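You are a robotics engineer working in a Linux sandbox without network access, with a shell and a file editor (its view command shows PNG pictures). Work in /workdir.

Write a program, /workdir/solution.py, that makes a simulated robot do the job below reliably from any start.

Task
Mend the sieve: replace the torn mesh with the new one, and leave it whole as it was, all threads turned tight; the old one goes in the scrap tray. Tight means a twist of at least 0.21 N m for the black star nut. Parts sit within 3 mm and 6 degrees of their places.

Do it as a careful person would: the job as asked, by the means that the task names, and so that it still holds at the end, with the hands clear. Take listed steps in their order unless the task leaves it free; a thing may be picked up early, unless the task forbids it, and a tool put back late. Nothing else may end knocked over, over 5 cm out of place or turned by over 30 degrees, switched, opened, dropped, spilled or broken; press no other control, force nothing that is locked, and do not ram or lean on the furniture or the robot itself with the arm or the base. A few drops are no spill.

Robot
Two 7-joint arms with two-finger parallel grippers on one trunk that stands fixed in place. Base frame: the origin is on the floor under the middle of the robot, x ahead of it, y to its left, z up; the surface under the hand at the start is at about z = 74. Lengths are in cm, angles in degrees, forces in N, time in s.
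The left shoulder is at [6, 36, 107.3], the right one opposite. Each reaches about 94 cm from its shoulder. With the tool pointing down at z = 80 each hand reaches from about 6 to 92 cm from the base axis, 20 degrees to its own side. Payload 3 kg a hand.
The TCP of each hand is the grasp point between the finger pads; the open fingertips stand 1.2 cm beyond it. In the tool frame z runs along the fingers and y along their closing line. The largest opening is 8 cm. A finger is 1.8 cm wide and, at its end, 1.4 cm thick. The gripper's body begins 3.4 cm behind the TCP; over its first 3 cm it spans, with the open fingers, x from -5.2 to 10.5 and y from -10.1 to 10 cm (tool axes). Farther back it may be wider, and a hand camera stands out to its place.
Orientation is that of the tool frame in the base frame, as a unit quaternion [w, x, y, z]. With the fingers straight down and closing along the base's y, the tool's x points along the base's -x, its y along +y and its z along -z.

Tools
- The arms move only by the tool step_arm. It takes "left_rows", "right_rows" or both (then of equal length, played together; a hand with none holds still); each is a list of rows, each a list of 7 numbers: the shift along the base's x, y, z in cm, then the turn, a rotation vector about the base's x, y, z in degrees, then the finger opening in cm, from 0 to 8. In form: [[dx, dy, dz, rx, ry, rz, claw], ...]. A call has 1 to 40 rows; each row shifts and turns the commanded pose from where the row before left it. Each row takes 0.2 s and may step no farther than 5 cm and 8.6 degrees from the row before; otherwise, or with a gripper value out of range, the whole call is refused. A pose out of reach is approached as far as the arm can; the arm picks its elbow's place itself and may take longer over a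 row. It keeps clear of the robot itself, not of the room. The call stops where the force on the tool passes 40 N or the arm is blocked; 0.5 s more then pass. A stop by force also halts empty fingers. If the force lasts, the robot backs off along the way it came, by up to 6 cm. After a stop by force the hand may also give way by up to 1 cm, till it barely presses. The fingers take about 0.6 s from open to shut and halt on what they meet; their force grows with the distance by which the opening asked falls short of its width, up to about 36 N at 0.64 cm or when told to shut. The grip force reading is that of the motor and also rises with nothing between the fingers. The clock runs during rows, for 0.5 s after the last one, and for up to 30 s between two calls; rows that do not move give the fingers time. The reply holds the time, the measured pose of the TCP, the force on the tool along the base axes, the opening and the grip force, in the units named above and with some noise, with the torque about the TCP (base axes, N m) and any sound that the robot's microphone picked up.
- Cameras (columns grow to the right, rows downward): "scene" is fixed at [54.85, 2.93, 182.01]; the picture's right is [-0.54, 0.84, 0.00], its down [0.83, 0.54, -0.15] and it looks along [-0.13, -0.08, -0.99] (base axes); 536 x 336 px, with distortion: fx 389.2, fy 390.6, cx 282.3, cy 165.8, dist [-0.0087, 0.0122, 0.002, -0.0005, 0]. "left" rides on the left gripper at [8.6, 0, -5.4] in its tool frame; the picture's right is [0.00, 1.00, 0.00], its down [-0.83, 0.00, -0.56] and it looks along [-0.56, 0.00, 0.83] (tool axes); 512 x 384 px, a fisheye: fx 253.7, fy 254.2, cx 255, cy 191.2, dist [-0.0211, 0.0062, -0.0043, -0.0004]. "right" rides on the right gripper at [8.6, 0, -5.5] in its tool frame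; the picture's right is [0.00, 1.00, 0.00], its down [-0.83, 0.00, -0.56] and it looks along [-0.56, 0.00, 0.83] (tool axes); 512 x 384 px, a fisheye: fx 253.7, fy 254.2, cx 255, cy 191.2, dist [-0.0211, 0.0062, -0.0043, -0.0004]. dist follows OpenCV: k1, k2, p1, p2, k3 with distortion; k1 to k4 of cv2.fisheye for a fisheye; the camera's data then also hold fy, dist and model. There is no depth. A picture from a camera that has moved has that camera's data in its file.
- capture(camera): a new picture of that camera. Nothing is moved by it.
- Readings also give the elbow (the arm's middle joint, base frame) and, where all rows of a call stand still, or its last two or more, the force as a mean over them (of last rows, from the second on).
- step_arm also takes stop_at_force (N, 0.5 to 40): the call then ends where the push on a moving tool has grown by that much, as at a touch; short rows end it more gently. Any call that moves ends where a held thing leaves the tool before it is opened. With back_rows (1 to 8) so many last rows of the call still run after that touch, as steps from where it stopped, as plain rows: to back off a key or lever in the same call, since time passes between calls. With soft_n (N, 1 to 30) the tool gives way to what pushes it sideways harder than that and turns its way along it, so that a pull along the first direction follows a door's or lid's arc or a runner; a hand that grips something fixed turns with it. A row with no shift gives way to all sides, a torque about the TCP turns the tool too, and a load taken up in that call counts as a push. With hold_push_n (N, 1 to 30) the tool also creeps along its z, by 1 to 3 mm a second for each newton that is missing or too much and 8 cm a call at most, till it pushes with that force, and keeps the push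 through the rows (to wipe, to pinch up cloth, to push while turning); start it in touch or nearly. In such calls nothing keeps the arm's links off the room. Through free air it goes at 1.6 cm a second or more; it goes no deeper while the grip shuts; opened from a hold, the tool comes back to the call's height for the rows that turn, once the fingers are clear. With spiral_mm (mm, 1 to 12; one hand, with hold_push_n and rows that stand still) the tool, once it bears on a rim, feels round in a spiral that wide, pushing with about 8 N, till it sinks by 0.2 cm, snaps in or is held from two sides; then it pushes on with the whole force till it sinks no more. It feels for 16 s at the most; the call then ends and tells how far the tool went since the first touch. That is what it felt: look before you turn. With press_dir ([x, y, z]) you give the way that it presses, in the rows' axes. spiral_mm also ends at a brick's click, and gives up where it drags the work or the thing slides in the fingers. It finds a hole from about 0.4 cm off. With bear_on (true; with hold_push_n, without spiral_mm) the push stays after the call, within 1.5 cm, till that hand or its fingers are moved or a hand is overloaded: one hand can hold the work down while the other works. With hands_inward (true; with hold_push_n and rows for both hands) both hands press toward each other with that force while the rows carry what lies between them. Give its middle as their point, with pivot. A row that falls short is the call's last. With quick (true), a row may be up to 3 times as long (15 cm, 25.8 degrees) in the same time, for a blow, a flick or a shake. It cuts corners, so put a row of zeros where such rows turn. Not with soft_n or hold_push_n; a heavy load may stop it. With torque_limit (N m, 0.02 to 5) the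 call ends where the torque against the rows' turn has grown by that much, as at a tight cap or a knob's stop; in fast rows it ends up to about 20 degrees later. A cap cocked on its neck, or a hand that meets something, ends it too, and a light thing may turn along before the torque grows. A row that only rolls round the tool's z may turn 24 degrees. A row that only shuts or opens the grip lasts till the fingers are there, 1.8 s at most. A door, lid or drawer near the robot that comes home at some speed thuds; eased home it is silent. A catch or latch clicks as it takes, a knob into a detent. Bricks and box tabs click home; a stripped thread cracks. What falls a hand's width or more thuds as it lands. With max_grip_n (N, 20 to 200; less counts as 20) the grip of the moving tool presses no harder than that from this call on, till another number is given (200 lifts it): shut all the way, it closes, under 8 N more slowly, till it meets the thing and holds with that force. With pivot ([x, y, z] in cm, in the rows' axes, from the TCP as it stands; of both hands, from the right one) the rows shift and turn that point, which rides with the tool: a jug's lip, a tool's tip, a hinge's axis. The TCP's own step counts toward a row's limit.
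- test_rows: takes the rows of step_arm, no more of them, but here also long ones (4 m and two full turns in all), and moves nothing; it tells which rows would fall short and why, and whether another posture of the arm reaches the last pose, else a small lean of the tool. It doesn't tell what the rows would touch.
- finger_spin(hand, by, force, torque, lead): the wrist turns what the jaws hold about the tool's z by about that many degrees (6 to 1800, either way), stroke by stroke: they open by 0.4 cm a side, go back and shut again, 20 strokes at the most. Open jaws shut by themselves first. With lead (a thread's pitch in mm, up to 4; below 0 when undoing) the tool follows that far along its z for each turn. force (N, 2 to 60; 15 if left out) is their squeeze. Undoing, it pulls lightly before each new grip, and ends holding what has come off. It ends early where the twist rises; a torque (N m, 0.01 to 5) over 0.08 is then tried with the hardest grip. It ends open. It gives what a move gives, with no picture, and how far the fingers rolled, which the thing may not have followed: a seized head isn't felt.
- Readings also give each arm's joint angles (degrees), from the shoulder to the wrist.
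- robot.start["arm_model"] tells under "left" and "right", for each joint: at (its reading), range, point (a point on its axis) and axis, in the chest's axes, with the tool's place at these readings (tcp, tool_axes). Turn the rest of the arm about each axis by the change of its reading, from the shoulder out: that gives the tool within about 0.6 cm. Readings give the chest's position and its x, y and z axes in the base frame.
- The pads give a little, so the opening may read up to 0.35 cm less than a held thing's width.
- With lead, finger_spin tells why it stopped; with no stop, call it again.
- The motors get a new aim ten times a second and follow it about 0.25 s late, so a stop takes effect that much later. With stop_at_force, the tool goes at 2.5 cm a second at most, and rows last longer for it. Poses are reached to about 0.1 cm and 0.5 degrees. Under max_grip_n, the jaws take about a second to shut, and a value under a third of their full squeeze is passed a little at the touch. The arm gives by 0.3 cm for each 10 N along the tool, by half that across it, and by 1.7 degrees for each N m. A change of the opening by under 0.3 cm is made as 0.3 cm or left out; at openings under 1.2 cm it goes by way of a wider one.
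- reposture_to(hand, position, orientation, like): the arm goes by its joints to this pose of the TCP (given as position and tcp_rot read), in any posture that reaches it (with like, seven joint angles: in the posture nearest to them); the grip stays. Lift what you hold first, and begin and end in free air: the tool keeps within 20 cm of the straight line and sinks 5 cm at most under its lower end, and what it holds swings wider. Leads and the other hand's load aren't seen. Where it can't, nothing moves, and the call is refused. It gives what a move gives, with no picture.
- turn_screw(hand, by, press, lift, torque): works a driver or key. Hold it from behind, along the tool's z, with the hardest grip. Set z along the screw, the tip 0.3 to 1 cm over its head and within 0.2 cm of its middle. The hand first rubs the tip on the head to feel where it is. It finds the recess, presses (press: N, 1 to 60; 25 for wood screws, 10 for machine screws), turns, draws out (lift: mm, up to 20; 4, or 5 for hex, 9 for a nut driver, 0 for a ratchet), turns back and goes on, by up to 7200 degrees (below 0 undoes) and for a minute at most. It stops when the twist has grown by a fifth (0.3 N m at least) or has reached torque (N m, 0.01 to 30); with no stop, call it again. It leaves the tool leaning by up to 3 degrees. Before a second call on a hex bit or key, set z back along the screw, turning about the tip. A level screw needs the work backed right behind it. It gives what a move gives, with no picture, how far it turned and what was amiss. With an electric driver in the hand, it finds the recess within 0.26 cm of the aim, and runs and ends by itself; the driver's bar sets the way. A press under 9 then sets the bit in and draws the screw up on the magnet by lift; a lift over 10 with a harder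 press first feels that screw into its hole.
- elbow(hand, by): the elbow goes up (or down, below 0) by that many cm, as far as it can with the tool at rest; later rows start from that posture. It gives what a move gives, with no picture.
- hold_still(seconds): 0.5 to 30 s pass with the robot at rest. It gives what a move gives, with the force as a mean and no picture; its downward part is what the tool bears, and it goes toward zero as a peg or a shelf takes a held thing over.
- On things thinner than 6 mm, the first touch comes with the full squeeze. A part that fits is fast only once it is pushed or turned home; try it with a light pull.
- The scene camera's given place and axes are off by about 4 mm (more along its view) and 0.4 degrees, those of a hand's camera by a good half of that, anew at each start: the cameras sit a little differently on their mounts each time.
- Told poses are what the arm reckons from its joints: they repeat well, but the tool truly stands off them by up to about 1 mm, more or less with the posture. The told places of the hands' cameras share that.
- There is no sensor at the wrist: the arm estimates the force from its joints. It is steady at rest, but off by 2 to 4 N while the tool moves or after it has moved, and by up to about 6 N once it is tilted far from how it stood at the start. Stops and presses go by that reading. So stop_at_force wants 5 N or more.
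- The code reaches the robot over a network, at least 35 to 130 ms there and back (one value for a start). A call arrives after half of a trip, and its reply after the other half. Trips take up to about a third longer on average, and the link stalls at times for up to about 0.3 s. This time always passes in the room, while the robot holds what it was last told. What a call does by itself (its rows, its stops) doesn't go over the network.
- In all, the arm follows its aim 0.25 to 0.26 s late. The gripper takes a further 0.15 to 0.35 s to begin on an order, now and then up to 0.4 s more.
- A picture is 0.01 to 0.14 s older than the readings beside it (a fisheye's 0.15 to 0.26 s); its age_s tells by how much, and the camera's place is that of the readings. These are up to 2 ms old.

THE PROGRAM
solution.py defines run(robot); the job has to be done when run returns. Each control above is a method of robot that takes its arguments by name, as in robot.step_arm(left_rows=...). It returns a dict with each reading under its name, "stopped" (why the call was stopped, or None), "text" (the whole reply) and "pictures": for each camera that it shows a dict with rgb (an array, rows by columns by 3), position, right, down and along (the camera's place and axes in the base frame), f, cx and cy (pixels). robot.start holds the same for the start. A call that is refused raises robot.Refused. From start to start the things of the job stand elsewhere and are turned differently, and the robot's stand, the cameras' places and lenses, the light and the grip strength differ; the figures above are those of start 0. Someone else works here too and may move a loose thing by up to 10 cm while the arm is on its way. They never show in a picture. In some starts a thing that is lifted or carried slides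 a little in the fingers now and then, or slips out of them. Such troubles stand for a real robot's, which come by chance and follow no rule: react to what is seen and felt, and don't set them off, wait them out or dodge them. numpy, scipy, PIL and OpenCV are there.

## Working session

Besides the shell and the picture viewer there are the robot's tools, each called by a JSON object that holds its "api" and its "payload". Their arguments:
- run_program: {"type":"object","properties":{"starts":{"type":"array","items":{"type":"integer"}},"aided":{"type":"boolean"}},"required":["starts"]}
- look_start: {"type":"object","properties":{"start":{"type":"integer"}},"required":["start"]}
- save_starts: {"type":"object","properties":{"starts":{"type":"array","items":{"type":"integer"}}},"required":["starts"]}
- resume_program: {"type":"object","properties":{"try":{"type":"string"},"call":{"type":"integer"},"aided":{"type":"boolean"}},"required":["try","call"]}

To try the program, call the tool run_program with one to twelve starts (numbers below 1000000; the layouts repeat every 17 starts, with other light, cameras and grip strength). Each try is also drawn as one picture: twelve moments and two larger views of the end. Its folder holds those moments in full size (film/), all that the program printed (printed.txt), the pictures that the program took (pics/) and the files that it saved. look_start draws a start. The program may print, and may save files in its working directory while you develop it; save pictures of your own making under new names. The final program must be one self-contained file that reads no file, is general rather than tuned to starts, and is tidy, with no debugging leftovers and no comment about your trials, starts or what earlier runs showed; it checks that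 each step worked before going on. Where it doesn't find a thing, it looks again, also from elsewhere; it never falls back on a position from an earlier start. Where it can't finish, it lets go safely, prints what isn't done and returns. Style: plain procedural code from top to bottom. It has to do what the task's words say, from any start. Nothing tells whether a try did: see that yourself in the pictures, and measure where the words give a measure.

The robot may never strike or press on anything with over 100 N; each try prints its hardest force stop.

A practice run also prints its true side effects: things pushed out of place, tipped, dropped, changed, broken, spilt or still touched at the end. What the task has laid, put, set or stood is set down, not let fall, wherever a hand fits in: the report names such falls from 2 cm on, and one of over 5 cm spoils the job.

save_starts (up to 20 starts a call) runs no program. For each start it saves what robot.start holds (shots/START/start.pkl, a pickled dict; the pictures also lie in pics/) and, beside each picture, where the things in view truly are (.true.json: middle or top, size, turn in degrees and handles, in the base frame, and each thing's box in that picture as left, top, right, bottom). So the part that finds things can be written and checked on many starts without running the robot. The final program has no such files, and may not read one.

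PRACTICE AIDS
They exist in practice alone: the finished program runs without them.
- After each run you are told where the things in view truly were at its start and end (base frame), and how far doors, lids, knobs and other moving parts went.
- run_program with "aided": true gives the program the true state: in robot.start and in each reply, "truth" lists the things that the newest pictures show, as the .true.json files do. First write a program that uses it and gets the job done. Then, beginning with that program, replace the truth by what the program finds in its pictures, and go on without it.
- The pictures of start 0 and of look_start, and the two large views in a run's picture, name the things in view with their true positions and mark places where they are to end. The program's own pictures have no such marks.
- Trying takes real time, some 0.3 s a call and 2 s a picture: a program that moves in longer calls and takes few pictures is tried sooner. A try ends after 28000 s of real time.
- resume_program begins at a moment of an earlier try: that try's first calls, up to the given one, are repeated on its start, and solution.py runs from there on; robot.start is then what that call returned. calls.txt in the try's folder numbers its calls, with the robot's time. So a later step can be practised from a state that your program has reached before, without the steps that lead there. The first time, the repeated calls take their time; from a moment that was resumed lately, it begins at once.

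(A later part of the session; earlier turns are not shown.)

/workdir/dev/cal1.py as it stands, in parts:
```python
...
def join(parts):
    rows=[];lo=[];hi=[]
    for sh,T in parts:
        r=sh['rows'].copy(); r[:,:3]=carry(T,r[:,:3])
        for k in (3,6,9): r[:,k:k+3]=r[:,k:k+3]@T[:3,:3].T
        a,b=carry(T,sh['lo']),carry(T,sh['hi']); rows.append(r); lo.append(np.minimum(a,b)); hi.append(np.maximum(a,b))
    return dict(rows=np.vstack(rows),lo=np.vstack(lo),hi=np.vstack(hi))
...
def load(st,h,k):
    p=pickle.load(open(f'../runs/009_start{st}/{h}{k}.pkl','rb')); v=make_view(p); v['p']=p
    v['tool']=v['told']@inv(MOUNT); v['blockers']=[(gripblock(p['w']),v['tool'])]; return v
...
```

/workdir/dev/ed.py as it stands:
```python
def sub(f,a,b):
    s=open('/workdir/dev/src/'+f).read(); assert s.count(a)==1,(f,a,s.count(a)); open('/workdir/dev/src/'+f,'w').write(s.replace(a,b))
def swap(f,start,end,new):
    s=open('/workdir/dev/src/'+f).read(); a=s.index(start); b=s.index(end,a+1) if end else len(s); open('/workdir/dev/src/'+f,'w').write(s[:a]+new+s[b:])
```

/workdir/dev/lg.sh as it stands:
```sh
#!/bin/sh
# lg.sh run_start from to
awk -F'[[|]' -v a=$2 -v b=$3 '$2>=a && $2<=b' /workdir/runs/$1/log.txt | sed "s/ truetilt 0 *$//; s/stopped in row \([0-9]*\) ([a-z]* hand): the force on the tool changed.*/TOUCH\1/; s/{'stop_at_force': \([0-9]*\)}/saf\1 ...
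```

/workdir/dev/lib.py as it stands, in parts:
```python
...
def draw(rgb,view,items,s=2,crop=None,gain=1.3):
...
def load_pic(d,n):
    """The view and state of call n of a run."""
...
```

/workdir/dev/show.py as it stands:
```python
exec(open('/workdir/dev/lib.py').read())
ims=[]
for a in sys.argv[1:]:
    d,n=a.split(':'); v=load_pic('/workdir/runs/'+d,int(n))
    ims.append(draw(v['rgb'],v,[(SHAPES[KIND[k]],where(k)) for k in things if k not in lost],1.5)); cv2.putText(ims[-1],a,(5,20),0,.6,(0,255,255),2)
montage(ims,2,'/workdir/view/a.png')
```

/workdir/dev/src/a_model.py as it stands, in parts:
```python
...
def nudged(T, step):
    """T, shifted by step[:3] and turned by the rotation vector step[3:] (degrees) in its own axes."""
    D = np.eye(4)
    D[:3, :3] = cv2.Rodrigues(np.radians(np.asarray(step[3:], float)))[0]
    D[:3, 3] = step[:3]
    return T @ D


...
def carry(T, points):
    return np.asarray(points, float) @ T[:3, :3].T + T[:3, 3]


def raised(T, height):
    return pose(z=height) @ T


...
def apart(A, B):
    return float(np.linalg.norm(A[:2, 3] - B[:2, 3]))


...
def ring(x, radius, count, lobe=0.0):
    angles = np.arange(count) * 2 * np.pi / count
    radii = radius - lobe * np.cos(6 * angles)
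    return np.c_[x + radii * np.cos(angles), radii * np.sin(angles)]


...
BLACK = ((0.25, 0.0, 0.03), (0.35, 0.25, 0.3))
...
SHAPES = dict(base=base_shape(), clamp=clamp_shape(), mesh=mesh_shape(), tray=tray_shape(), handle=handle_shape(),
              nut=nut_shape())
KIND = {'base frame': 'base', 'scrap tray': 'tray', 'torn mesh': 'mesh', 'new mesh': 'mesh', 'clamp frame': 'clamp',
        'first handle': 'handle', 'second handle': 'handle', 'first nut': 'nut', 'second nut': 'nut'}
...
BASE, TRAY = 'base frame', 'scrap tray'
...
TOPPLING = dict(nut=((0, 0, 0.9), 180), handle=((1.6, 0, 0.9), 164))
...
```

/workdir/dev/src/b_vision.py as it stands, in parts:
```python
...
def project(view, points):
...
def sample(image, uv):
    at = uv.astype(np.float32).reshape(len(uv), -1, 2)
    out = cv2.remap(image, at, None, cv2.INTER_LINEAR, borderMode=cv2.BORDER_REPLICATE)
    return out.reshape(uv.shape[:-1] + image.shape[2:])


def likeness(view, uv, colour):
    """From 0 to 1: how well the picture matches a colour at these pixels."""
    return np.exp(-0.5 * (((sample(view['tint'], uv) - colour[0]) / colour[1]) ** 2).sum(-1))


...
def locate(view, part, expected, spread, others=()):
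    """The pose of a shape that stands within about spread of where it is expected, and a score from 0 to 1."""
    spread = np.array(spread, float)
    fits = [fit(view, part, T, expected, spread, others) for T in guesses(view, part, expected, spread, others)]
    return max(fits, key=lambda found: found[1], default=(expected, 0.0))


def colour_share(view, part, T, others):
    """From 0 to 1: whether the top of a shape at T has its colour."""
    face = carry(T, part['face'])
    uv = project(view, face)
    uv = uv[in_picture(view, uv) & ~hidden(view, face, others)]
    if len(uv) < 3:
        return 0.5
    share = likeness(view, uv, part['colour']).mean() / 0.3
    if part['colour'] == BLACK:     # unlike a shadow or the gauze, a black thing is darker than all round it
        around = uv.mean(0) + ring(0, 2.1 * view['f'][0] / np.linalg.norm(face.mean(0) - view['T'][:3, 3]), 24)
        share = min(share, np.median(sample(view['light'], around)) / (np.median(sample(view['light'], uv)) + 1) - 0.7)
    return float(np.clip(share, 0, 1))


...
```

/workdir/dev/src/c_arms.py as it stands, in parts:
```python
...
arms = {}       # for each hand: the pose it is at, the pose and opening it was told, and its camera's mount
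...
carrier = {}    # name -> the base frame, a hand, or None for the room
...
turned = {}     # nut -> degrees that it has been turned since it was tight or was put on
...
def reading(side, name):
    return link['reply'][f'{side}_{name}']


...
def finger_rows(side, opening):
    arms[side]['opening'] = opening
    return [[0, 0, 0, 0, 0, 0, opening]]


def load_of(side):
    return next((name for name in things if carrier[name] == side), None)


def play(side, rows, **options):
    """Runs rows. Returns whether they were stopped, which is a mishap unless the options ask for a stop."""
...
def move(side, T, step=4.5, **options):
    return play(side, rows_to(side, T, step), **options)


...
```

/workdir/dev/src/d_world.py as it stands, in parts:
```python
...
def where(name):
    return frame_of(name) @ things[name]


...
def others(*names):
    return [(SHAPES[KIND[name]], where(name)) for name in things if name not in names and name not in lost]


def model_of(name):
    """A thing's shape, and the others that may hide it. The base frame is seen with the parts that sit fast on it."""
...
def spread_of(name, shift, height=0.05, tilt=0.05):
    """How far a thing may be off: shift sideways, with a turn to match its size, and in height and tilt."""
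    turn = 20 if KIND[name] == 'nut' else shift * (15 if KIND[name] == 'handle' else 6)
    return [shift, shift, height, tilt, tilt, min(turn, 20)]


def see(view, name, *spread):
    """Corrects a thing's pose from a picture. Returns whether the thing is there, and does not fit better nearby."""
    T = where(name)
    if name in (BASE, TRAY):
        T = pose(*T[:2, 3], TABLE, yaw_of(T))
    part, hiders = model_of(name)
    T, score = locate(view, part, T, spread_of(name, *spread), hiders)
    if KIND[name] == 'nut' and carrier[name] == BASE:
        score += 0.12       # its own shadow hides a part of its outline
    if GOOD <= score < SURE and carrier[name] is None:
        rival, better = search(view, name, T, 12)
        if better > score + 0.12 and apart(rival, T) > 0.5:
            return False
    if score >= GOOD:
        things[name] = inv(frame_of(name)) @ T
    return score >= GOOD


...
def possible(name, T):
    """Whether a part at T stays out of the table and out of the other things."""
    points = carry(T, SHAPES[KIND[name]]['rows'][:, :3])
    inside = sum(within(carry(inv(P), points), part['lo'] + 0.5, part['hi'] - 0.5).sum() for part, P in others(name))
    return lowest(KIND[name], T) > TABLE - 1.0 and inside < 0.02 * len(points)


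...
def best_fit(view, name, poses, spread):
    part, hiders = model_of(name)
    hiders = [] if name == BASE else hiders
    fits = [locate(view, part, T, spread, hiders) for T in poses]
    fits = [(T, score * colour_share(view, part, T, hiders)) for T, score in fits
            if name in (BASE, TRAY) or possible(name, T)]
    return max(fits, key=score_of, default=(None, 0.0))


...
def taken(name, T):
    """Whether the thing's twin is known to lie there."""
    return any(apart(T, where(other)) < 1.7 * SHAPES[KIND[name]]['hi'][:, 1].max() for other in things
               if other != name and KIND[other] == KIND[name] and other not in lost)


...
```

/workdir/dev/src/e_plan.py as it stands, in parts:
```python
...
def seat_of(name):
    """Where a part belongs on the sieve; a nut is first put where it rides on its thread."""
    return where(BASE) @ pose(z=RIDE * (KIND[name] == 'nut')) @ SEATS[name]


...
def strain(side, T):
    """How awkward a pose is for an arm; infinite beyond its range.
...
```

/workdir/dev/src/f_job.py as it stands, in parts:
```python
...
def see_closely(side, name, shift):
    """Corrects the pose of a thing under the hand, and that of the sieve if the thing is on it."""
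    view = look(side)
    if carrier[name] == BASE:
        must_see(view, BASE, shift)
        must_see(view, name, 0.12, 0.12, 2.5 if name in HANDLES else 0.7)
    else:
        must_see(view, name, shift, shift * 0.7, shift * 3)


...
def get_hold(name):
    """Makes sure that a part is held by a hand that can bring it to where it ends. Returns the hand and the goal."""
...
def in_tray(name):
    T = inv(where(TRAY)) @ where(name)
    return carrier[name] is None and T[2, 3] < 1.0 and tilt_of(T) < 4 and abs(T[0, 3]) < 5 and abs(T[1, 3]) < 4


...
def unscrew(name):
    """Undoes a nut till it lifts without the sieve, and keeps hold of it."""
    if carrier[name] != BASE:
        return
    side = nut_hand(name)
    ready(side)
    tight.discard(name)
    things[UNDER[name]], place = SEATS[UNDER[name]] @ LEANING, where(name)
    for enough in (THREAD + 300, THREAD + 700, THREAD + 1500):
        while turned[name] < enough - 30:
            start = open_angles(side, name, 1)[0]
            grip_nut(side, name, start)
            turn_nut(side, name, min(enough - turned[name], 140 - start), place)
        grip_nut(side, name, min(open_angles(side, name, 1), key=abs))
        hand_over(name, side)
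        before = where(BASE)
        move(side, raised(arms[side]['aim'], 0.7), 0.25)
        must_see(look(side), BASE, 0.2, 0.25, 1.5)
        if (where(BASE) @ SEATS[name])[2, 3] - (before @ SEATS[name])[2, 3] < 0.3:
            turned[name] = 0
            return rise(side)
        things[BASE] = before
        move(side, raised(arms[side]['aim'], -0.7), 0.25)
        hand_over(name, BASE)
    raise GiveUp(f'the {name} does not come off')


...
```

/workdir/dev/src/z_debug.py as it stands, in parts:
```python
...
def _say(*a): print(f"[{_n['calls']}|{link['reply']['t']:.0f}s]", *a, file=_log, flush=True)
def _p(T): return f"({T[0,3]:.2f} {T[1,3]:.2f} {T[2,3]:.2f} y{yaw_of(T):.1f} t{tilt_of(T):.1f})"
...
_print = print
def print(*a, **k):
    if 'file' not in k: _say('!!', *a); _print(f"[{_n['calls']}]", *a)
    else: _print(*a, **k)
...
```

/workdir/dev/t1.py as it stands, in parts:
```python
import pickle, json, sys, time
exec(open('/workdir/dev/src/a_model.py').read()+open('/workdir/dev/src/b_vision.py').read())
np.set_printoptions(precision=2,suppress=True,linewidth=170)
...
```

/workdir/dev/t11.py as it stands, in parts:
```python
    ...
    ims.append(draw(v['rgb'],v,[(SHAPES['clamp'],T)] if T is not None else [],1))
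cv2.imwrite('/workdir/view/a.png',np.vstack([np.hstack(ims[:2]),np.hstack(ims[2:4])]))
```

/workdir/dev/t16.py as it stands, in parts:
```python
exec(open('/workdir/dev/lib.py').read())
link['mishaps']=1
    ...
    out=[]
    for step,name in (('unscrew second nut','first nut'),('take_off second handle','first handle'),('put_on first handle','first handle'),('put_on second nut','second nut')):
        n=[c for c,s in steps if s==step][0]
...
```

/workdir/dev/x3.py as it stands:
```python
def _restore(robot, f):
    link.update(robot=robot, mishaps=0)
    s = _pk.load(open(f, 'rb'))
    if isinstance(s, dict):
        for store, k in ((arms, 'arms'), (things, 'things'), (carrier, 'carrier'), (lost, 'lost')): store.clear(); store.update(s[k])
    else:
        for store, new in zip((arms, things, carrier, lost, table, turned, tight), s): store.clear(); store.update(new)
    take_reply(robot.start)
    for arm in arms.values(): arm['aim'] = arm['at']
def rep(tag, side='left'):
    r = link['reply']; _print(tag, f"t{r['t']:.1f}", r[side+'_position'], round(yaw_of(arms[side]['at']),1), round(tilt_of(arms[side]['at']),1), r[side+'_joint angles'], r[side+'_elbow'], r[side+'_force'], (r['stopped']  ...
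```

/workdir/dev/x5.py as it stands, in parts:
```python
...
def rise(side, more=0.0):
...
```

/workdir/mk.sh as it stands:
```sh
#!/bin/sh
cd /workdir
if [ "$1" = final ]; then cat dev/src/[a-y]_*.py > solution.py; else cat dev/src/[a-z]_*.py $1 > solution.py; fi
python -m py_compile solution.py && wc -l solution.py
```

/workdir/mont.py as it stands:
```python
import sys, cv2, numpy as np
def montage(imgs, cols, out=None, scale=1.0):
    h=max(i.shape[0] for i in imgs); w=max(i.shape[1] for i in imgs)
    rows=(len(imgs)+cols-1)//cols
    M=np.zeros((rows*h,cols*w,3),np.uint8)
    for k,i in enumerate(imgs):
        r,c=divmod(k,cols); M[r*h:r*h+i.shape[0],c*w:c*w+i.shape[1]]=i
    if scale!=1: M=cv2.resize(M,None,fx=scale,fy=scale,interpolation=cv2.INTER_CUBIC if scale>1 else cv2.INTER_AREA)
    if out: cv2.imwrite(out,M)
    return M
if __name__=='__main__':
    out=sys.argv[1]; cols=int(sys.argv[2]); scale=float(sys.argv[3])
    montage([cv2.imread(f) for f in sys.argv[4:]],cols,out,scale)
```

```bash
cd /workdir; dev/lg.sh 025_start7 257 290 170 | grep -v 'step l'; dev/lg.sh 025_start0 33 48 170 | grep see;  cat > dev/zoom.py <<'E'
exec(open('/workdir/dev/lib.py').read())
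ims=[]
for a in sys.argv[1:]:
    d,n,name=a.split(':'); v=load_pic('/workdir/runs/'+d,int(n)); name=name.replace('_',' ')
    T=where(name); part,hid=model_of(name); T,s=locate(v,part,T,spread_of(name,0.25,0.12,0.7),hid)
    u=project(v,carry(T,[[0,0,1]]))[0]; c=np.clip((u[0]-60,u[1]-60),0,(512-120,384-120)); c=(*c,c[0]+120,c[1]+120)
    for items in ([],[(part,T)]):
        ims.append(draw(v['rgb'],v,items,3,c,1.8)[:357,:357].copy()); cv2.putText(ims[-1],f'{d}:{n} {s:.2f}',(5,20),0,.6,(0,255,255),2)
montage(ims,4,'/workdir/view/a.png')
E
python dev/zoom.py 025_start0:38:first_nut 025_start10:41:first_nut 025_start12:36:first_nut 025_start15:43:first_nut
```

```text
[257|447s] !! Trying again: the second nut slipped out of the fingers
[261|450s] search left second nut [0.75 0.44 0.0 0.0 0.0 0.0 0.0 0.0 0.18 0.3] 0.33 (78.75 28.26 82.10 y-55.6 t0.2)
[261|450s] search left second nut [0.64 0.62 0.41 0.46 0.4 0.23 0.56 0.0 0.5 0.64 0.47 0.32 0.0 0.0 0.31 0.0 0.0 0.0 0.0 0.33 0.0 0.0 0.0 0.35] 0.28 (78.46 28.19 82.29 y-
[261|450s] toppled left second nut [0.63 0.51 0.46 0.44 0.44 0.43] 0.38 (78.95 28.13 82.85 y56.4 t176.8)
[264|458s] search left second nut [0.63 0.42 0.0 0.0 0.0 0.0 0.0 0.0 0.0 0.0] 0.48 (78.73 28.26 82.16 y-55.3 t0.6)
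[264|458s] search left second nut [0.63 0.55 0.6 0.47 0.46 0.56 0.36 0.52 0.42 0.51 0.0 0.0 0.45 0.0 0.0 0.0 0.0 0.0 0.44 0.0 0.0 0.0 0.41 0.0] 0.49 (78.92 28.38 82.27 y-
[264|458s] toppled left second nut [0.63 0.56 0.52 0.51 0.51 0.5] 0.52 (78.59 27.91 84.41 y-159.6 t172.5)
[267|467s] see second nut [0.43] (78.59 27.91 84.41 y-159.6 t172.5) err [-0.08 -0.3 0.81] y15.4 truetilt 0 FAILED
[269|472s] repo l n0 [31.01 31.99 119.97] aim (76.12 27.50 93.00 y9.3 t0.0) F[2.4 -0.3 1.0] w0.8 j3 0.1 
[271|473s] search None second nut [0.68 0.7 0.0 0.65 0.0 0.0 0.68 0.32 0.39 0.38] 0.49 (49.08 7.79 80.19 y-55.5 t0.2)
[271|473s] search None second nut [0.0 0.0 0.0 0.66 0.64 0.0 0.0 0.0 0.0 0.61 0.58 0.6 0.0 0.0 0.0 0.0 0.0 0.66 0.0 0.0 0.82 0.0 0.0 0.66] 0.12 (78.94 27.90 82.14 y-41.2 
[271|473s] toppled None second nut [] 0.0 False
[272|478s] repo l n0 [48.79 10.22 92.96] aim (31.00 32.00 120.00 y0.0 t0.0) F[1.5 -0.5 0.4] w0.8 j3 3.4 
[275|480s] see second nut [0.0] (49.08 7.79 80.19 y-55.5 t0.2) err [2.18 1.69 6.19] y10.5 truetilt 0 FAILED
[278|484s] search left second nut [0.46 0.39 0.4 0.34 0.79 0.8 0.0 0.0 0.0 0.0] 0.46 (49.12 7.68 76.12 y-28.1 t1.5)
[278|484s] search left second nut [0.75 0.77 0.73 0.59 0.74 0.79 0.75 0.74 0.63 0.6 0.64 0.57 0.63 0.0 0.59 0.0 0.0 0.58 0.0 0.0 0.68 0.0 0.0 0.0] 0.07 (79.01 28.46 81.79
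[278|484s] toppled left second nut [0.44 0.41 0.38 0.37 0.35 0.33] 0.32 (72.93 31.00 77.52 y-60.5 t88.2)
[281|494s] search left second nut [0.53 0.54 0.0 0.0 0.0 0.52 0.53 0.48 0.74 0.29] 0.74 (48.00 8.37 75.32 y-26.2 t1.4)
[281|494s] search left second nut [0.61 0.55 0.52 0.42 0.0 0.0 0.0 0.48 0.0 0.45 0.0 0.53 0.0 0.55 0.52 0.47 0.33 0.58 0.29 0.0 0.34 0.58 0.48 0.47] 0.58 (82.61 30.33 74.
[281|494s] toppled left second nut [0.75 0.74 0.74 0.74 0.74 0.74] 0.75 (47.57 7.45 76.83 y36.4 t179.0)
[284|504s] search left second nut [0.32 0.18 0.0 0.0 0.0 0.0 0.0 0.0 0.0 0.0] 0.32 (44.69 7.10 77.63 y109.0 t1.5)
[284|504s] see second nut [0.5] (46.81 6.10 76.44 y77.8 t176.0) err [-0.14 0.03 0.85] y23.8
[284|504s] STEP take_off second nut
[286|509s] repo l n0 [30.94 32.03 119.98] aim (45.24 8.34 93.00 y-20.9 t0.0) F[0.8 0.8 -0.7] w0.8 j3 0.1 
[288|513s] repo r n0 [56.66 17.26 95.97] aim (31.04 -31.97 120.03 y0.3 t0.4) F[1.5 -0.8 -0.3] w8.01 j3 0.5 
[289|514s] step r n1 [56.69 17.21 96.07] aim (56.69 17.23 96.00 y-25.1 t0.0) F[1.0 0.1 0.7] w8.01 j3 0.5 
[290|515s] step r n1 [56.68 17.22 96.04] aim (56.69 17.23 96.00 y-25.1 t0.0) F[1.1 0.1 0.3] w8.01 j3 0.5 
[33|59s] see base [0.78] (64.64 6.35 74.00 y89.7 t0.0) err [ 0.14 -0.05 -0. ] y0.7
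[33|59s] see first nut [0.53] (64.65 16.43 81.50 y-14.4 t0.0) err [ 0.05 -0.07 -0. ] y-0.4
[38|68s] see base [0.78] (64.69 6.43 74.01 y89.7 t0.0) err [ 0.09 -0.07 0.01] y-0.3
[38|68s] see first nut [0.41] (64.69 16.50 81.59 y-171.8 t0.0) err [ 0.08 -0.1 -0.01] y-1.8
[43|80s] see base [0.79] (64.70 6.37 74.01 y89.7 t0.0) err [ 0.09 -0.03 0.01] y-0.3
[43|80s] see first nut [0.5] (64.70 16.42 81.65 y32.5 t0.1) err [ 0. -0.08 0.05] y-2.5
[48|90s] see base [0.79] (64.71 6.32 74.00 y89.8 t0.0) err [ 0.11 -0.08 -0. ] y-0.2
[48|90s] see first nut [0.54] (64.68 16.40 81.72 y-122.1 t0.0) err [-0.02 -0.1 0.02] y-2.1
```

View /workdir/view/a.png

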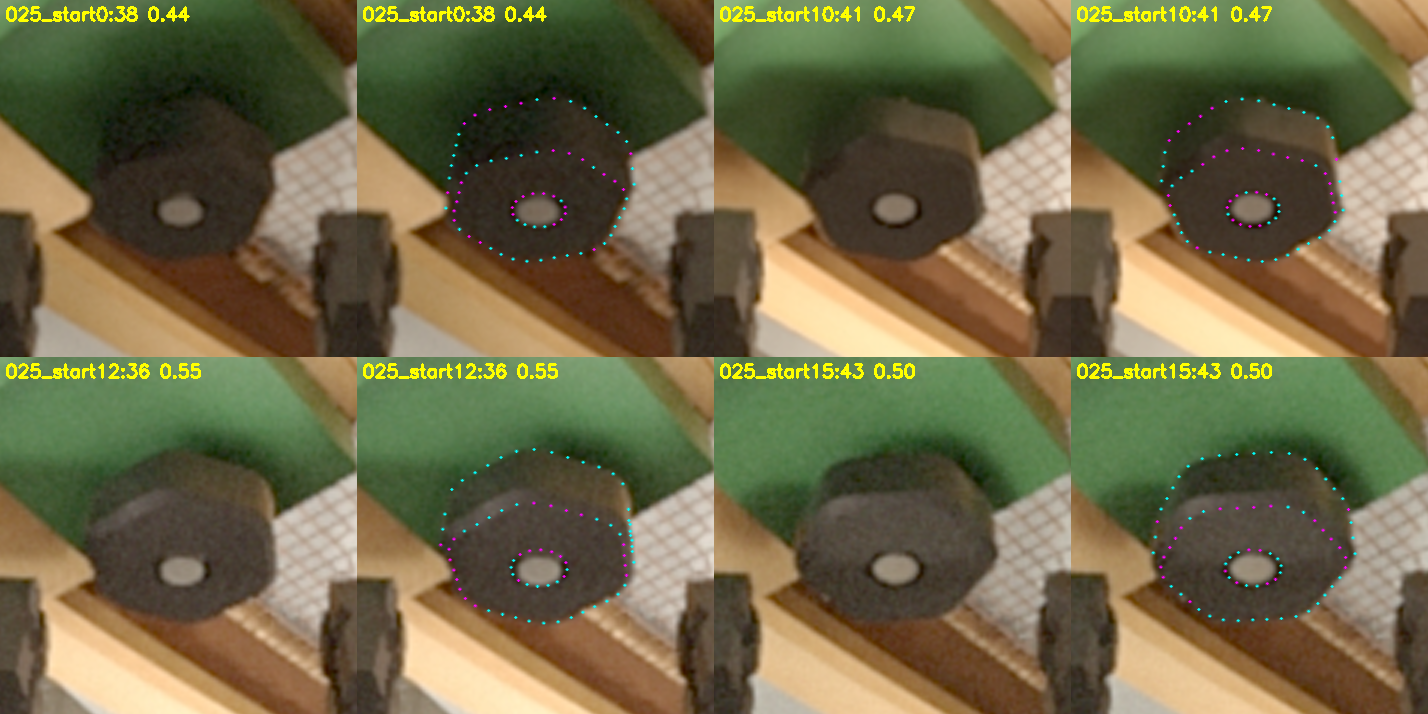

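```bash
cd /workdir; cat > dev/t17.py <<'E'
exec(open('/workdir/dev/lib.py').read())
ims=[]
for a in '025_start7:261 025_start7:264 025_start15:258 025_start15:261 025_start15:106 025_start7:79'.split():
    d,n=a.split(':'); v=load_pic('/workdir/runs/'+d,int(n)); name=[*lost][0]
    part,hid=model_of(name); T,s=locate(v,part,seat_of(name),spread_of(name,0.25,0.12,0.7),hid)
    face=carry(T,part['face']); uv=project(v,face)
    around = uv.mean(0) + ring(0, 2.1 * v['f'][0] / np.linalg.norm(face.mean(0) - v['T'][:3, 3]), 24)
    print(a,round(s,2),likeness(v,uv,part['colour']).mean()/.3, np.median(sample(v['light'],uv)), np.percentile(sample(v['light'],around),[25,50,75]), np.median(sample(v['tint'],uv),0))
    u=project(v,carry(T,[[0,0,1]]))[0]; c=np.clip((u[0]-60,u[1]-60),0,(512-120,384-120)); c=(*c,c[0]+120,c[1]+120)
    ims.append(draw(v['rgb'],v,[],3,c,1.0)[:357,:357].copy())
montage(ims,3,'/workdir/view/a.png')
E
python dev/t17.py
```

```text
025_start7:261 0.78 2.9761631845654684 34.837902 [ 30.03  40.94 109.58] [0.28 0.1  0.09]
025_start7:264 0.64 2.9704554306930935 31.07679 [42.64 46.36 94.87] [0.23 0.11 0.08]
025_start15:258 0.78 3.1327145964767533 44.771748 [ 39.57  58.48 137.49] [0.3  0.07 0.05]
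025_start15:261 0.7 3.1431071669378 44.14061 [ 56.97  66.32 118.96] [0.27 0.08 0.07]
025_start15:106 0.8 3.0520559028993803 49.333977 [102.25 114.63 119.66] [0.31 0.08 0.05]
025_start7:79 0.77 2.8911893611469526 49.502228 [ 79.49  98.29 109.51] [0.37 0.08 0.06]
```

View /workdir/view/a.png

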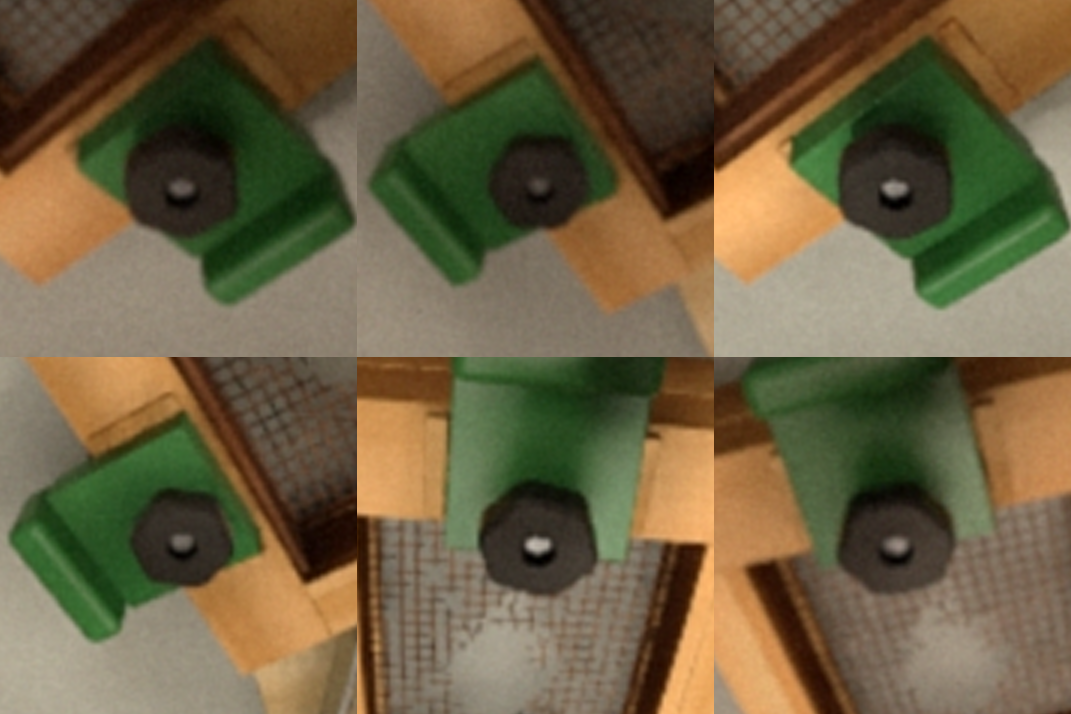

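```bash
cd /workdir; cat > /tmp/e.py <<'E'
exec(open('dev/ed.py').read())
swap('b_vision.py',"    if part['colour'] == BLACK:","    return float(np.clip(share",'''    if part['colour'] == BLACK:     # unlike a shadow or the gauze, a black thing stands out from all round it
        around = uv.mean(0) + ring(0, 2.1 * view['f'][0] / np.linalg.norm(face.mean(0) - view['T'][:3, 3]), 24)
        inner, outer = np.median(sample(view['tint'], uv), 0), sample(view['tint'], around)
        contrast = outer[:, 0] / (inner[0] + 0.01) + np.linalg.norm(outer[:, 1:] - inner[1:], axis=1)
        share = min(share, np.median(contrast) - 0.8)
''')
sub('d_world.py',"if name in (BASE, TRAY) or possible(name, T)]","if name in (BASE, TRAY) or possible(name, T) and not taken(name, T)]")
sub('f_job.py',"""            turned[name] = 0
            return rise(side)""","""            return rise(side)""")
sub('f_job.py',"""        move(side, raised(arms[side]['aim'], 0.7), 0.25)""","""        move(side, raised(arms[side]['aim'], 0.9), 0.3)""")
sub('f_job.py',"""        move(side, raised(arms[side]['aim'], -0.7), 0.25)""","""        move(side, raised(arms[side]['aim'], -0.9), 0.3)""")
sub('f_job.py',"""    if carrier[name] == BASE:
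        return
    side, goal = get_hold(name)""","""    turned[name] = 0
    if carrier[name] == BASE:
        return
    side, goal = get_hold(name)""")
E
python /tmp/e.py; ./mk.sh; cat > dev/t18.py <<'E'
exec(open('/workdir/dev/lib.py').read())
# scores of a nut that is not on its stud
out=[]
for d in ('025_start0','025_start6','025_start12','025_start4'):
    for l in open(f'runs/{d}/log.txt'):
        if ' see first handle' in l or ' see second handle' in l:
            n=int(l[1:l.index('|')]); v=load_pic('/workdir/runs/'+d,n); h='first handle' if 'first' in l else 'second handle'; name=h.replace('handle','nut')
            if carrier[name]==BASE or apart(where(h),seat_of(h))>1 or h in lost: continue
            for z in (0,-.7):
                T,s=locate(v,SHAPES['nut'],raised(seat_of(name),z),spread_of(name,0.12,0.12,0.7),others(name)); out.append(round(s,2))
print(sorted(out))
E
python dev/t18.py; cat dev/t13.py
```

```text
1623 solution.py
[0.01, 0.03, 0.05, 0.05, 0.05, 0.06, 0.06, 0.06, 0.07, 0.07, 0.08, 0.08, 0.08, 0.08, 0.09, 0.09, 0.09, 0.1, 0.1, 0.1, 0.11, 0.11, 0.11, 0.11, 0.12, 0.12, 0.12, 0.12, 0.12, 0.12, 0.13, 0.13, 0.13, 0.13, 0.13, 0.14, 0.14, 0.14, 0.15, 0.15, 0.15, 0.15, 0.16, 0.16, 0.17, 0.17, 0.17, 0.18, 0.19, 0.19, 0.2, 0.21, 0.21, 0.22, 0.23, 0.33]
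exec(open('/workdir/dev/lib.py').read())
link['mishaps']=0
d='/workdir/runs/020_start10'; ims=[]
for n in (95,98,101,109,112,115,121,124):
    v=load_pic(d,n); last=pose(46.6,23.9,74,0); lost.add('first nut')
    t=time.process_time(); T,s=search_toppled(v,'first nut',last,16)
    print(n,round(s,2),T is not None and (carry(T,[0,0,.8]),T[:3,2]),round(time.process_time()-t,1))
    u=project(v,np.array([52.6,23.4,81.3])).astype(int); u=np.clip(u,40,[470,340])
    ims.append(draw(v['rgb'],v,[(SHAPES['nut'],T)] if T is not None else [],4,(u[0]-36,u[1]-36,u[0]+36,u[1]+36),1.8))
montage(ims,4,'view/a.png')
load_state('dev/state13.pkl'); t=time.process_time(); s,g,T=free_place('clamp frame'); print(s,T[:3,3],yaw_of(T),time.process_time()-t)
```

```bash
cd /workdir; cat > /tmp/e.py <<'E'
exec(open('dev/ed.py').read())
sub('d_world.py',"score += 0.12       # its own shadow hides a part of its outline","score += 0.17       # its own shadow and the stud hide a part of its outline")
E
python /tmp/e.py; cat > dev/res.sh <<'E'
#!/bin/sh
# res.sh RUN_start statefile 'first step' 'last step' 'python lines run after the restore'
cd /workdir; cp dev/x3.py dev/xr.py; cat >> dev/xr.py <<F
_att = attempt; _on = []
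class _Done(BaseException): pass
def attempt(step, *a):
    tag = ' '.join((step.__name__, *a))
    if tag == '$3': _on.append(1)
    if _on:
        r = _att(step, *a)
        if tag == '$4': raise _Done
        return r
def begin(robot):
    _restore(robot, '/workdir/runs/$1/$2')
    $5
_run2 = run
def run(robot):
    try: _run2(robot)
    except _Done: _print('done up to $4')
F
./mk.sh dev/xr.py
E
chmod +x dev/res.sh; dev/res.sh 020_start10 state0088.pkl 'take_off first nut' 'take_off first nut' "things['first nut'] = pose(46.6, 23.9, TABLE); carrier['first nut'] = None; lost.add('first nut'); arms['left']['opening'] = 0; get_clear()"; python dev/t13.py
```

```text
1650 solution.py
95 0.65 (array([52.86, 23.26, 81.2 ]), array([-0.99, -0.02, -0.13])) 6.1
98 0.62 (array([52.97, 23.48, 80.86]), array([-1.  , -0.01,  0.01])) 5.8
101 0.69 (array([52.96, 23.02, 80.8 ]), array([-1.  ,  0.08, -0.03])) 5.6
109 0.41 (array([46.25, 34.51, 75.77]), array([-0.1 ,  0.99,  0.09])) 5.7
112 0.48 (array([30.12, 16.88, 75.81]), array([-0.09,  0.99, -0.07])) 4.8
115 0.57 (array([51.65, 22.62, 80.81]), array([ 0.87,  0.49, -0.06])) 6.4
121 0.57 (array([51.62, 20.26, 77.35]), array([1.  , 0.08, 0.  ])) 5.9
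124 0.68 (array([59.57, 25.59, 75.16]), array([-1.  , -0.  , -0.08])) 5.2
right [ 87. -21.  74.] 76.99441716109968 0.049567400999997346
```

{"api": "resume_program", "payload": {"try": "020_start10", "call": 89, "aided": true}}

```text
start 10: the program ran to its end; ended at 190 s after 25 calls; force stops 0; side effects: none; picture: runs/027_start10/film.png
truly, at the start (base frame, cm): sieve base frame middle [47.6, 14.4, 78.6], turned -85.0 degrees; new mesh middle [54.4, 41.6, 76.4], turned 115.0 degrees; sieve clamp frame middle [47.6, 14.4, 78.9], turned -85.0 degrees; green sieve handle middle [46.6, 26.1, 81.3], turned 95.0 degrees; green sieve handle middle [48.6, 2.8, 81.3], turned -85.0 degrees; black star nut middle [46.8, 24.5, 82.1], turned -85.0 degrees; black star nut middle [48.4, 4.4, 82.1], turned -85.0 degrees; torn mesh middle [47.6, 14.4, 77.5], turned -85.0 degrees; scrap tray top [48.3, -15.6, 74.4], turned -113.0 degrees; scrap tray middle [48.3, -15.6, 75.7], turned -113.0 degrees; mesh board middle [52.4, 50.5, 75.1], turned -83.0 degrees
truly, at the end (base frame, cm): sieve base frame middle [47.9, 14.0, 78.6], turned -83.0 degrees; new mesh middle [54.4, 41.6, 76.4], turned 115.0 degrees; sieve clamp frame middle [47.9, 14.0, 78.9], turned -83.0 degrees; green sieve handle middle [46.4, 25.7, 81.3], turned 97.0 degrees; green sieve handle middle [49.4, 2.4, 81.3], turned -83.0 degrees; black star nut middle [66.9, 33.0, 74.8], turned -155.0 degrees; black star nut middle [49.2, 4.0, 82.1], turned -83.0 degrees; torn mesh middle [47.9, 14.0, 77.5], turned -83.0 degrees; scrap tray top [48.3, -15.6, 74.4], turned -113.0 degrees; mesh board middle [52.4, 50.5, 75.1], turned -83.0 degrees
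done up to take_off first nut
```

```bash
cd /workdir; dev/lg.sh 027_start10 0 40 190 | grep -E 'see|load|search|topp|!!|saf'
```

```text
[6|164s] search left first nut [0.83 0.43 0.32 0.41 0.36 0.24 0.22 0.0 0.24 0.0] 0.83 (46.64 23.95 82.06 y20.3 t1.1)
[6|164s] toppled left first nut [0.5 0.44 0.44 0.43 0.42 0.42] 0.5 (46.62 23.07 82.94 y-92.9 t77.1)
[9|172s] search left first nut [0.61 0.18 0.37 0.0 0.0 0.15 0.13 0.0 0.13 0.15] 0.61 (46.77 23.93 81.97 y76.8 t0.2)
[9|172s] see first nut [0.61] (46.74 23.93 81.99 y19.6 t0.9) err [ 0.15 -0.06 -0.01] y-2.4
[12|175s] see base [0.76] (47.70 13.96 73.98 y95.9 t0.0) err [ 0. -0.04 -0.02] y-0.1
[12|175s] see first nut [0.66] (46.73 23.97 81.96 y21.4 t1.0) err [ 0.14 -0.02 -0.04] y-0.6
[14|177s] see base [0.81] (47.73 13.95 73.97 y95.9 t0.0) err [ 0.03 -0.05 -0.03] y-0.1
[14|177s] see first nut [0.68] (46.76 23.95 81.99 y21.3 t1.0) err [ 0.17 -0.04 -0.01] y-0.7
[15|179s] step l n5 [46.7 23.88 83.56] aim (46.77 23.94 83.48 y-40.4 t0.1) F[0.9 -0.2 -0.1] w3.97 j3 4.6 saf7 
[20|184s] load first nut [0.8 0.87] (0.03 0.04 -1.53 y65.6 t2.1) err [ 0.16 0.01 -0. ] y0.1 truetilt 2
[22|187s] step l n3 [66.98 32.98 75.57] aim (66.92 33.04 75.37 y-40.4 t2.1) F[-0.3 0.9 4.0] w2.73 j3 2.3 saf7 
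[25|190s] see first nut [0.76] (67.04 33.05 74.03 y25.7 t0.3) err [0.14 0.04 0.03] y0.7
```

```bash
cd /workdir; dev/res.sh 020_start10 state0088.pkl 'take_off first nut' 'take_off first nut' "things['first nut'] = pose(46.6, 23.9, TABLE); carrier['first nut'] = None; lost.add('first nut')"
```

```text
1650 solution.py
```

{"api": "resume_program", "payload": {"try": "020_start10", "call": 94, "aided": true}}

```text
start 10: the program ran to its end; ended at 259 s after 35 calls; force stops 0; side effects: none; picture: runs/028_start10/film.png
truly, at the start (base frame, cm): sieve base frame middle [47.6, 14.4, 78.6], turned -85.0 degrees; new mesh middle [54.4, 41.6, 76.4], turned 115.0 degrees; sieve clamp frame middle [47.6, 14.4, 78.9], turned -85.0 degrees; green sieve handle middle [46.6, 26.1, 81.3], turned 95.0 degrees; green sieve handle middle [48.6, 2.8, 81.3], turned -85.0 degrees; black star nut middle [46.8, 24.5, 82.1], turned -85.0 degrees; black star nut middle [48.4, 4.4, 82.1], turned -85.0 degrees; torn mesh middle [47.6, 14.4, 77.5], turned -85.0 degrees; scrap tray top [48.3, -15.6, 74.4], turned -113.0 degrees; scrap tray middle [48.3, -15.6, 75.7], turned -113.0 degrees; mesh board middle [52.4, 50.5, 75.1], turned -83.0 degrees
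truly, at the end (base frame, cm): sieve base frame middle [47.7, 14.0, 78.6], turned -84.0 degrees; new mesh middle [54.4, 41.6, 76.4], turned 115.0 degrees; sieve clamp frame middle [47.7, 14.0, 78.9], turned -84.0 degrees; green sieve handle middle [46.5, 25.7, 81.3], turned 96.0 degrees; green sieve handle middle [48.9, 2.3, 81.3], turned -84.0 degrees; black star nut middle [44.0, 16.8, 77.1], turned -99.0 degrees; black star nut middle [48.7, 3.9, 82.1], turned -84.0 degrees; torn mesh middle [47.7, 13.9, 77.5], turned -84.0 degrees; scrap tray top [48.3, -15.6, 74.4], turned -113.0 degrees
[32] Stopped, as the first nut cannot be found. Not done: put the first nut aside; undo the second nut; put the second nut aside; take the first handle off; take the second handle off; take the clamp frame off; put the torn mesh in the scrap tray; put the new mesh on; put the clamp frame on; put the first handle on; put the second handle on; put the first nut on; tighten the first nut; put the second nut on; tighten the second nut
```

```bash
cd /workdir; dev/lg.sh 028_start10 0 40 190 | grep -E 'see|load|search|topp|!!|saf' | sed 's/\[[0-9. ]*\]//2' | cut -c1-150; python dev/show.py $(ls runs/028_start10/s0*.pkl | head -4 | sed 's/runs.//; s/.s0*/:/2; s/.pkl//; s/\/s0*/:/' | sed 's/028:tart10/028_start10/') 2>&1 | tail -1; ls runs/028_start10/s0*.pkl
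```

```text
[3|165s] search left first nut [0.5 0.43 0.26 0.0 0.27 0.24 0.28 0.0 0.0 0.0] 0.43 (43.03 10.21 79.94 y17.4 t2.6)
[3|165s] search left first nut [0.0 0.0 0.0 0.31 0.0 0.32 0.0 0.4 0.0 0.0 0.0 0.2 0.0 0.0 0.0 0.0 0.0 0.0 0.21 0.13 0.0 0.24 0.0 0.2] 0.16 (44.45 17.4
[3|165s] toppled left first nut [0.37 0.35 0.29 0.26 0.25 0.25] 0.25 (40.63 24.87 75.89 y-86.9 t87.9)
[6|175s] search left first nut [0.0 0.0 0.0 0.43 0.31 0.0 0.0 0.0 0.0 0.0] 0.43 (63.35 27.88 82.01 y15.1 t1.4)
[6|175s] search left first nut [0.0 0.28 0.25 0.0 0.24 0.19 0.0 0.28 0.0 0.21 0.02 0.0 0.02 0.02 0.02 0.25 0.02 0.16 0.21 0.0 0.0 0.03 0.0 0.03] 0.21 
[6|175s] toppled left first nut [0.78 0.71 0.68 0.53 0.51 0.5] 0.5 (43.59 20.45 77.29 y2.6 t92.4)
[9|184s] see first nut [0.0] (43.59 20.45 77.29 y2.6 t92.4) err [ 0.89 -1.98 -10.14] y-10.4 truetilt 0 FAILED
[13|189s] search None first nut [0.0 0.41 0.4 0.4 0.4 0.41 0.32 0.32 0.32 0.32] 0.19 (14.76 30.56 82.04 y45.0 t0.4)
[13|189s] search None first nut [0.53 0.0 0.0 0.0 0.5 0.53 0.0 0.0 0.0 0.0 0.53 0.0 0.0 0.0 0.53 0.0 0.0 0.53 0.58 0.48 0.44 0.0 0.0 0.0] 0.27 (45.70 
[13|189s] toppled None first nut [0.65 0.59 0.58 0.57 0.57 0.55] 0.55 (29.84 21.20 75.66 y57.8 t89.8)
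[17|200s] see first nut [0.15] (29.84 21.20 75.66 y57.8 t89.8) err [ -5.68 -3.27 -11.54] y16.8 truetilt 0 FAILED
[20|205s] search left first nut [0.0 0.0 0.0 0.21 0.24 0.25 0.29 0.32 0.29 0.23] 0.32 (10.24 27.37 82.35 y-1.6 t2.2)
[20|205s] search left first nut [0.2 0.3 0.33 0.18 0.29 0.19 0.19 0.23 0.19 0.0 0.0 0.22 0.31 0.17 0.31 0.0 0.25 0.0 0.0 0.22 0.0 0.0 0.0 0.2] 0.18 (3
[20|205s] toppled left first nut [0.62 0.55 0.42 0.39 0.38 0.36] 0.29 (29.21 20.68 75.65 y179.6 t111.6)
[23|218s] search left first nut [0.0 0.0 0.0 0.42 0.37 0.33 0.35 0.38 0.27 0.3] 0.3 (66.96 30.08 82.30 y29.0 t2.1)
[23|218s] search left first nut [0.0 0.0 0.0 0.46 0.48 0.35 0.0 0.0 0.28 0.31 0.0 0.3 0.51 0.44 0.31 0.29 0.31 0.44 0.38 0.3 0.27 0.28 0.2 0.27] 0.45 
[23|218s] toppled left first nut [0.5 0.44 0.39 0.39 0.36 0.3] 0.32 (33.58 52.24 75.69 y-174.1 t92.3)
[26|232s] search left first nut [0.26 0.29 0.4 0.32 0.34 0.21 0.2 0.24 0.24 0.2] 0.39 (46.93 47.16 74.67 y-0.3 t0.7)
[26|232s] search left first nut [0.48 0.0 0.0 0.42 0.0 0.0 0.28 0.43 0.43 0.0 0.46 0.45 0.42 0.38 0.38 0.38 0.44 0.4 0.4 0.21 0.42 0.35 0.39 0.42] 0.3
[26|232s] toppled left first nut [0.8 0.69 0.63 0.53 0.5 0.48] 0.62 (50.80 20.17 77.32 y-174.9 t90.5)
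[29|243s] see first nut [0.37] (50.80 20.17 77.32 y-174.9 t90.5) err [ 3.39 0.03 -9.99] y3.1 truetilt 0 FAILED
[32|246s] search left first nut [0.0 0.0 0.32 0.32 0.35 0.3 0.22 0.29 0.28 0.24] 0.14 (29.34 4.93 74.59 y1.2 t1.0)
[32|246s] search left first nut [0.26 0.46 0.0 0.0 0.0 0.24 0.0 0.46 0.0 0.39 0.38 0.41 0.0 0.45 0.0 0.42 0.38 0.5 0.43 0.38 0.41 0.39 0.39 0.0] 0.22 
[32|246s] toppled left first nut [0.66 0.53 0.52 0.5 0.48 0.47] 0.36 (44.50 7.52 77.48 y114.4 t87.9)
[32|246s] !! Stopped as the first nut cannot be found. Not done: put the first nut aside; undo the second nut; put the second nut aside; take the firs
runs/028_start10/s0003.pkl
runs/028_start10/s0006.pkl
runs/028_start10/s0009.pkl
runs/028_start10/s0013.pkl
runs/028_start10/s0017.pkl
runs/028_start10/s0020.pkl
runs/028_start10/s0023.pkl
runs/028_start10/s0026.pkl
runs/028_start10/s0029.pkl
runs/028_start10/s0032.pkl
```

```bash
cd /workdir; cat > dev/t19.py <<'E'
exec(open('/workdir/dev/lib.py').read())
d=sys.argv[1]; P=np.array(eval(sys.argv[2])); ims=[]
for f in sorted(glob.glob(f'runs/{d}/s0*.pkl')):
    n=int(f[-8:-4])
    if len(sys.argv)>3 and not int(sys.argv[3])<=n<=int(sys.argv[4]): continue
    v=load_pic('/workdir/runs/'+d,n); u=project(v,P); h,w=v['light'].shape; c=np.clip((u[0]-50,u[1]-50),0,(w-100,h-100)); c=(*c,c[0]+100,c[1]+100)
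    ims.append(draw(v['rgb'],v,[],3,c,1.4)[:297,:297].copy()); cv2.putText(ims[-1],str(n),(5,20),0,.6,(0,255,255),2)
montage(ims,5,'/workdir/view/a.png')
E
python dev/t19.py 028_start10 44.0,16.8,77.1; python - <<'E'
import pickle
s=pickle.load(open('/workdir/runs/028_start10/s0006.pkl','rb')); print([x for x in s['truth'] if 'nut' in x['name']])
E
```

```text
[{'name': 'black star nut', 'centre': [43.9, 23.3, 96.3], 'size': [3.0, 3.0, 1.6], 'yaw': -43.0, 'tilt': 0, 'foot_top_z': [95.5, 97.1]}, {'name': 'black star nut', 'centre': [48.7, 3.9, 82.1], 'size': [3.0, 3.0, 1.6], 'yaw': -84.0, 'tilt': 0, 'foot_top_z': [81.3, 82.9]}]
```

View /workdir/view/a.png

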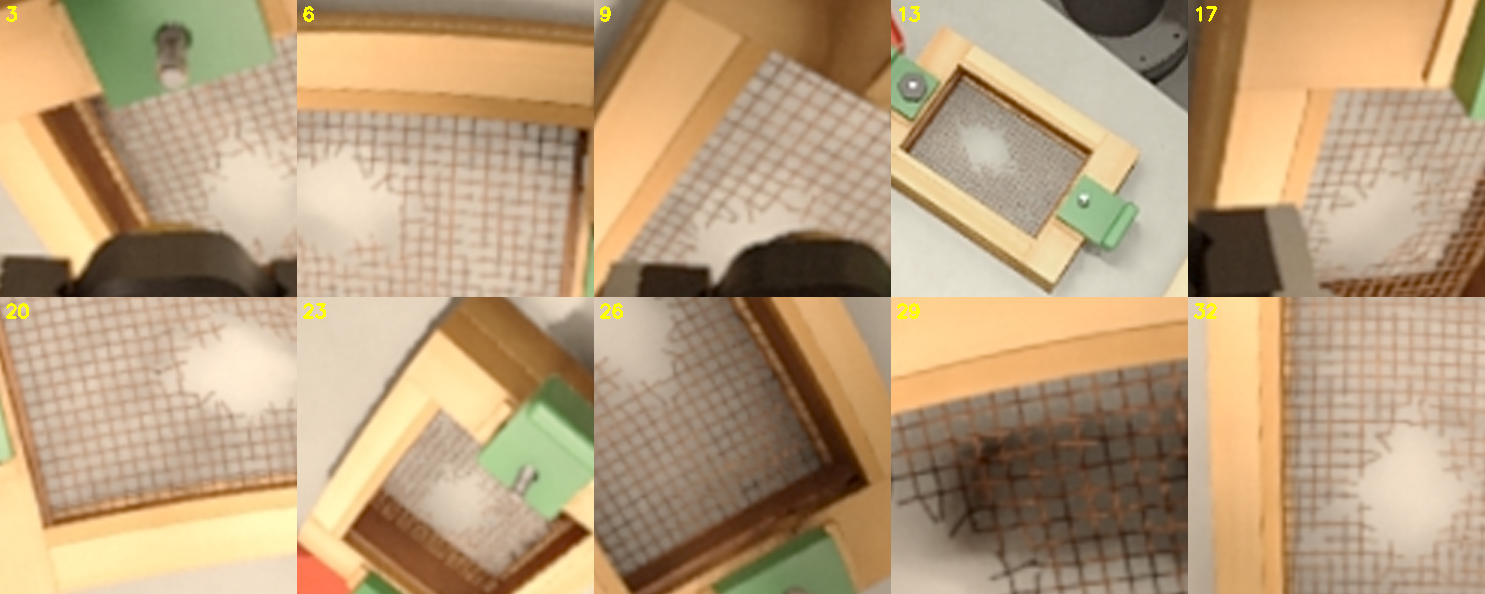

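```bash
cd /workdir; cat > dev/x5.py <<'E'
_rise = rise; _dropped = set(); _rng = []
def rise(side, more=0.0):
    name = load_of(side)
    if name and KIND[name] in TOPPLING and not more:
        if not _rng: _rng.append(np.random.default_rng(int(1000 * abs(where(BASE)[0, 3])) % 9973))
        back = in_tray('torn mesh')
        if (name, back) not in _dropped:
            _dropped.add((name, back))
            if _rng[0].random() < (0.75 if back else 0.4 * (KIND[name] == 'nut')):
                h = _rng[0].uniform(6, 9); _say('DROP', name, round(h, 1), _p(where(name)))
                move(side, raised(arms[side]['aim'], h), 1.5); up = arms[side]['aim']
                if back:
                    leans = [nudged(up, [0, 0, 0, 52 * math.cos(a), 52 * math.sin(a), 0]) for a in _rng[0].uniform(0, 6.3, 40)]
                    ok = [T for T in leans if strain(side, T) < math.inf and T[2, 0] < 0.3]
                    if ok: move(side, raised(ok[0], 4)); _say('LEAN', _p(ok[0]))
                play(side, finger_rows(side, min(8, reading(side, 'gripper_width') + 1.5)) * 3)
                move(side, up)
                play(side, finger_rows(side, 0.0))
    return _rise(side, more)
E
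./mk.sh dev/x5.py
```

```text
1642 solution.py
```

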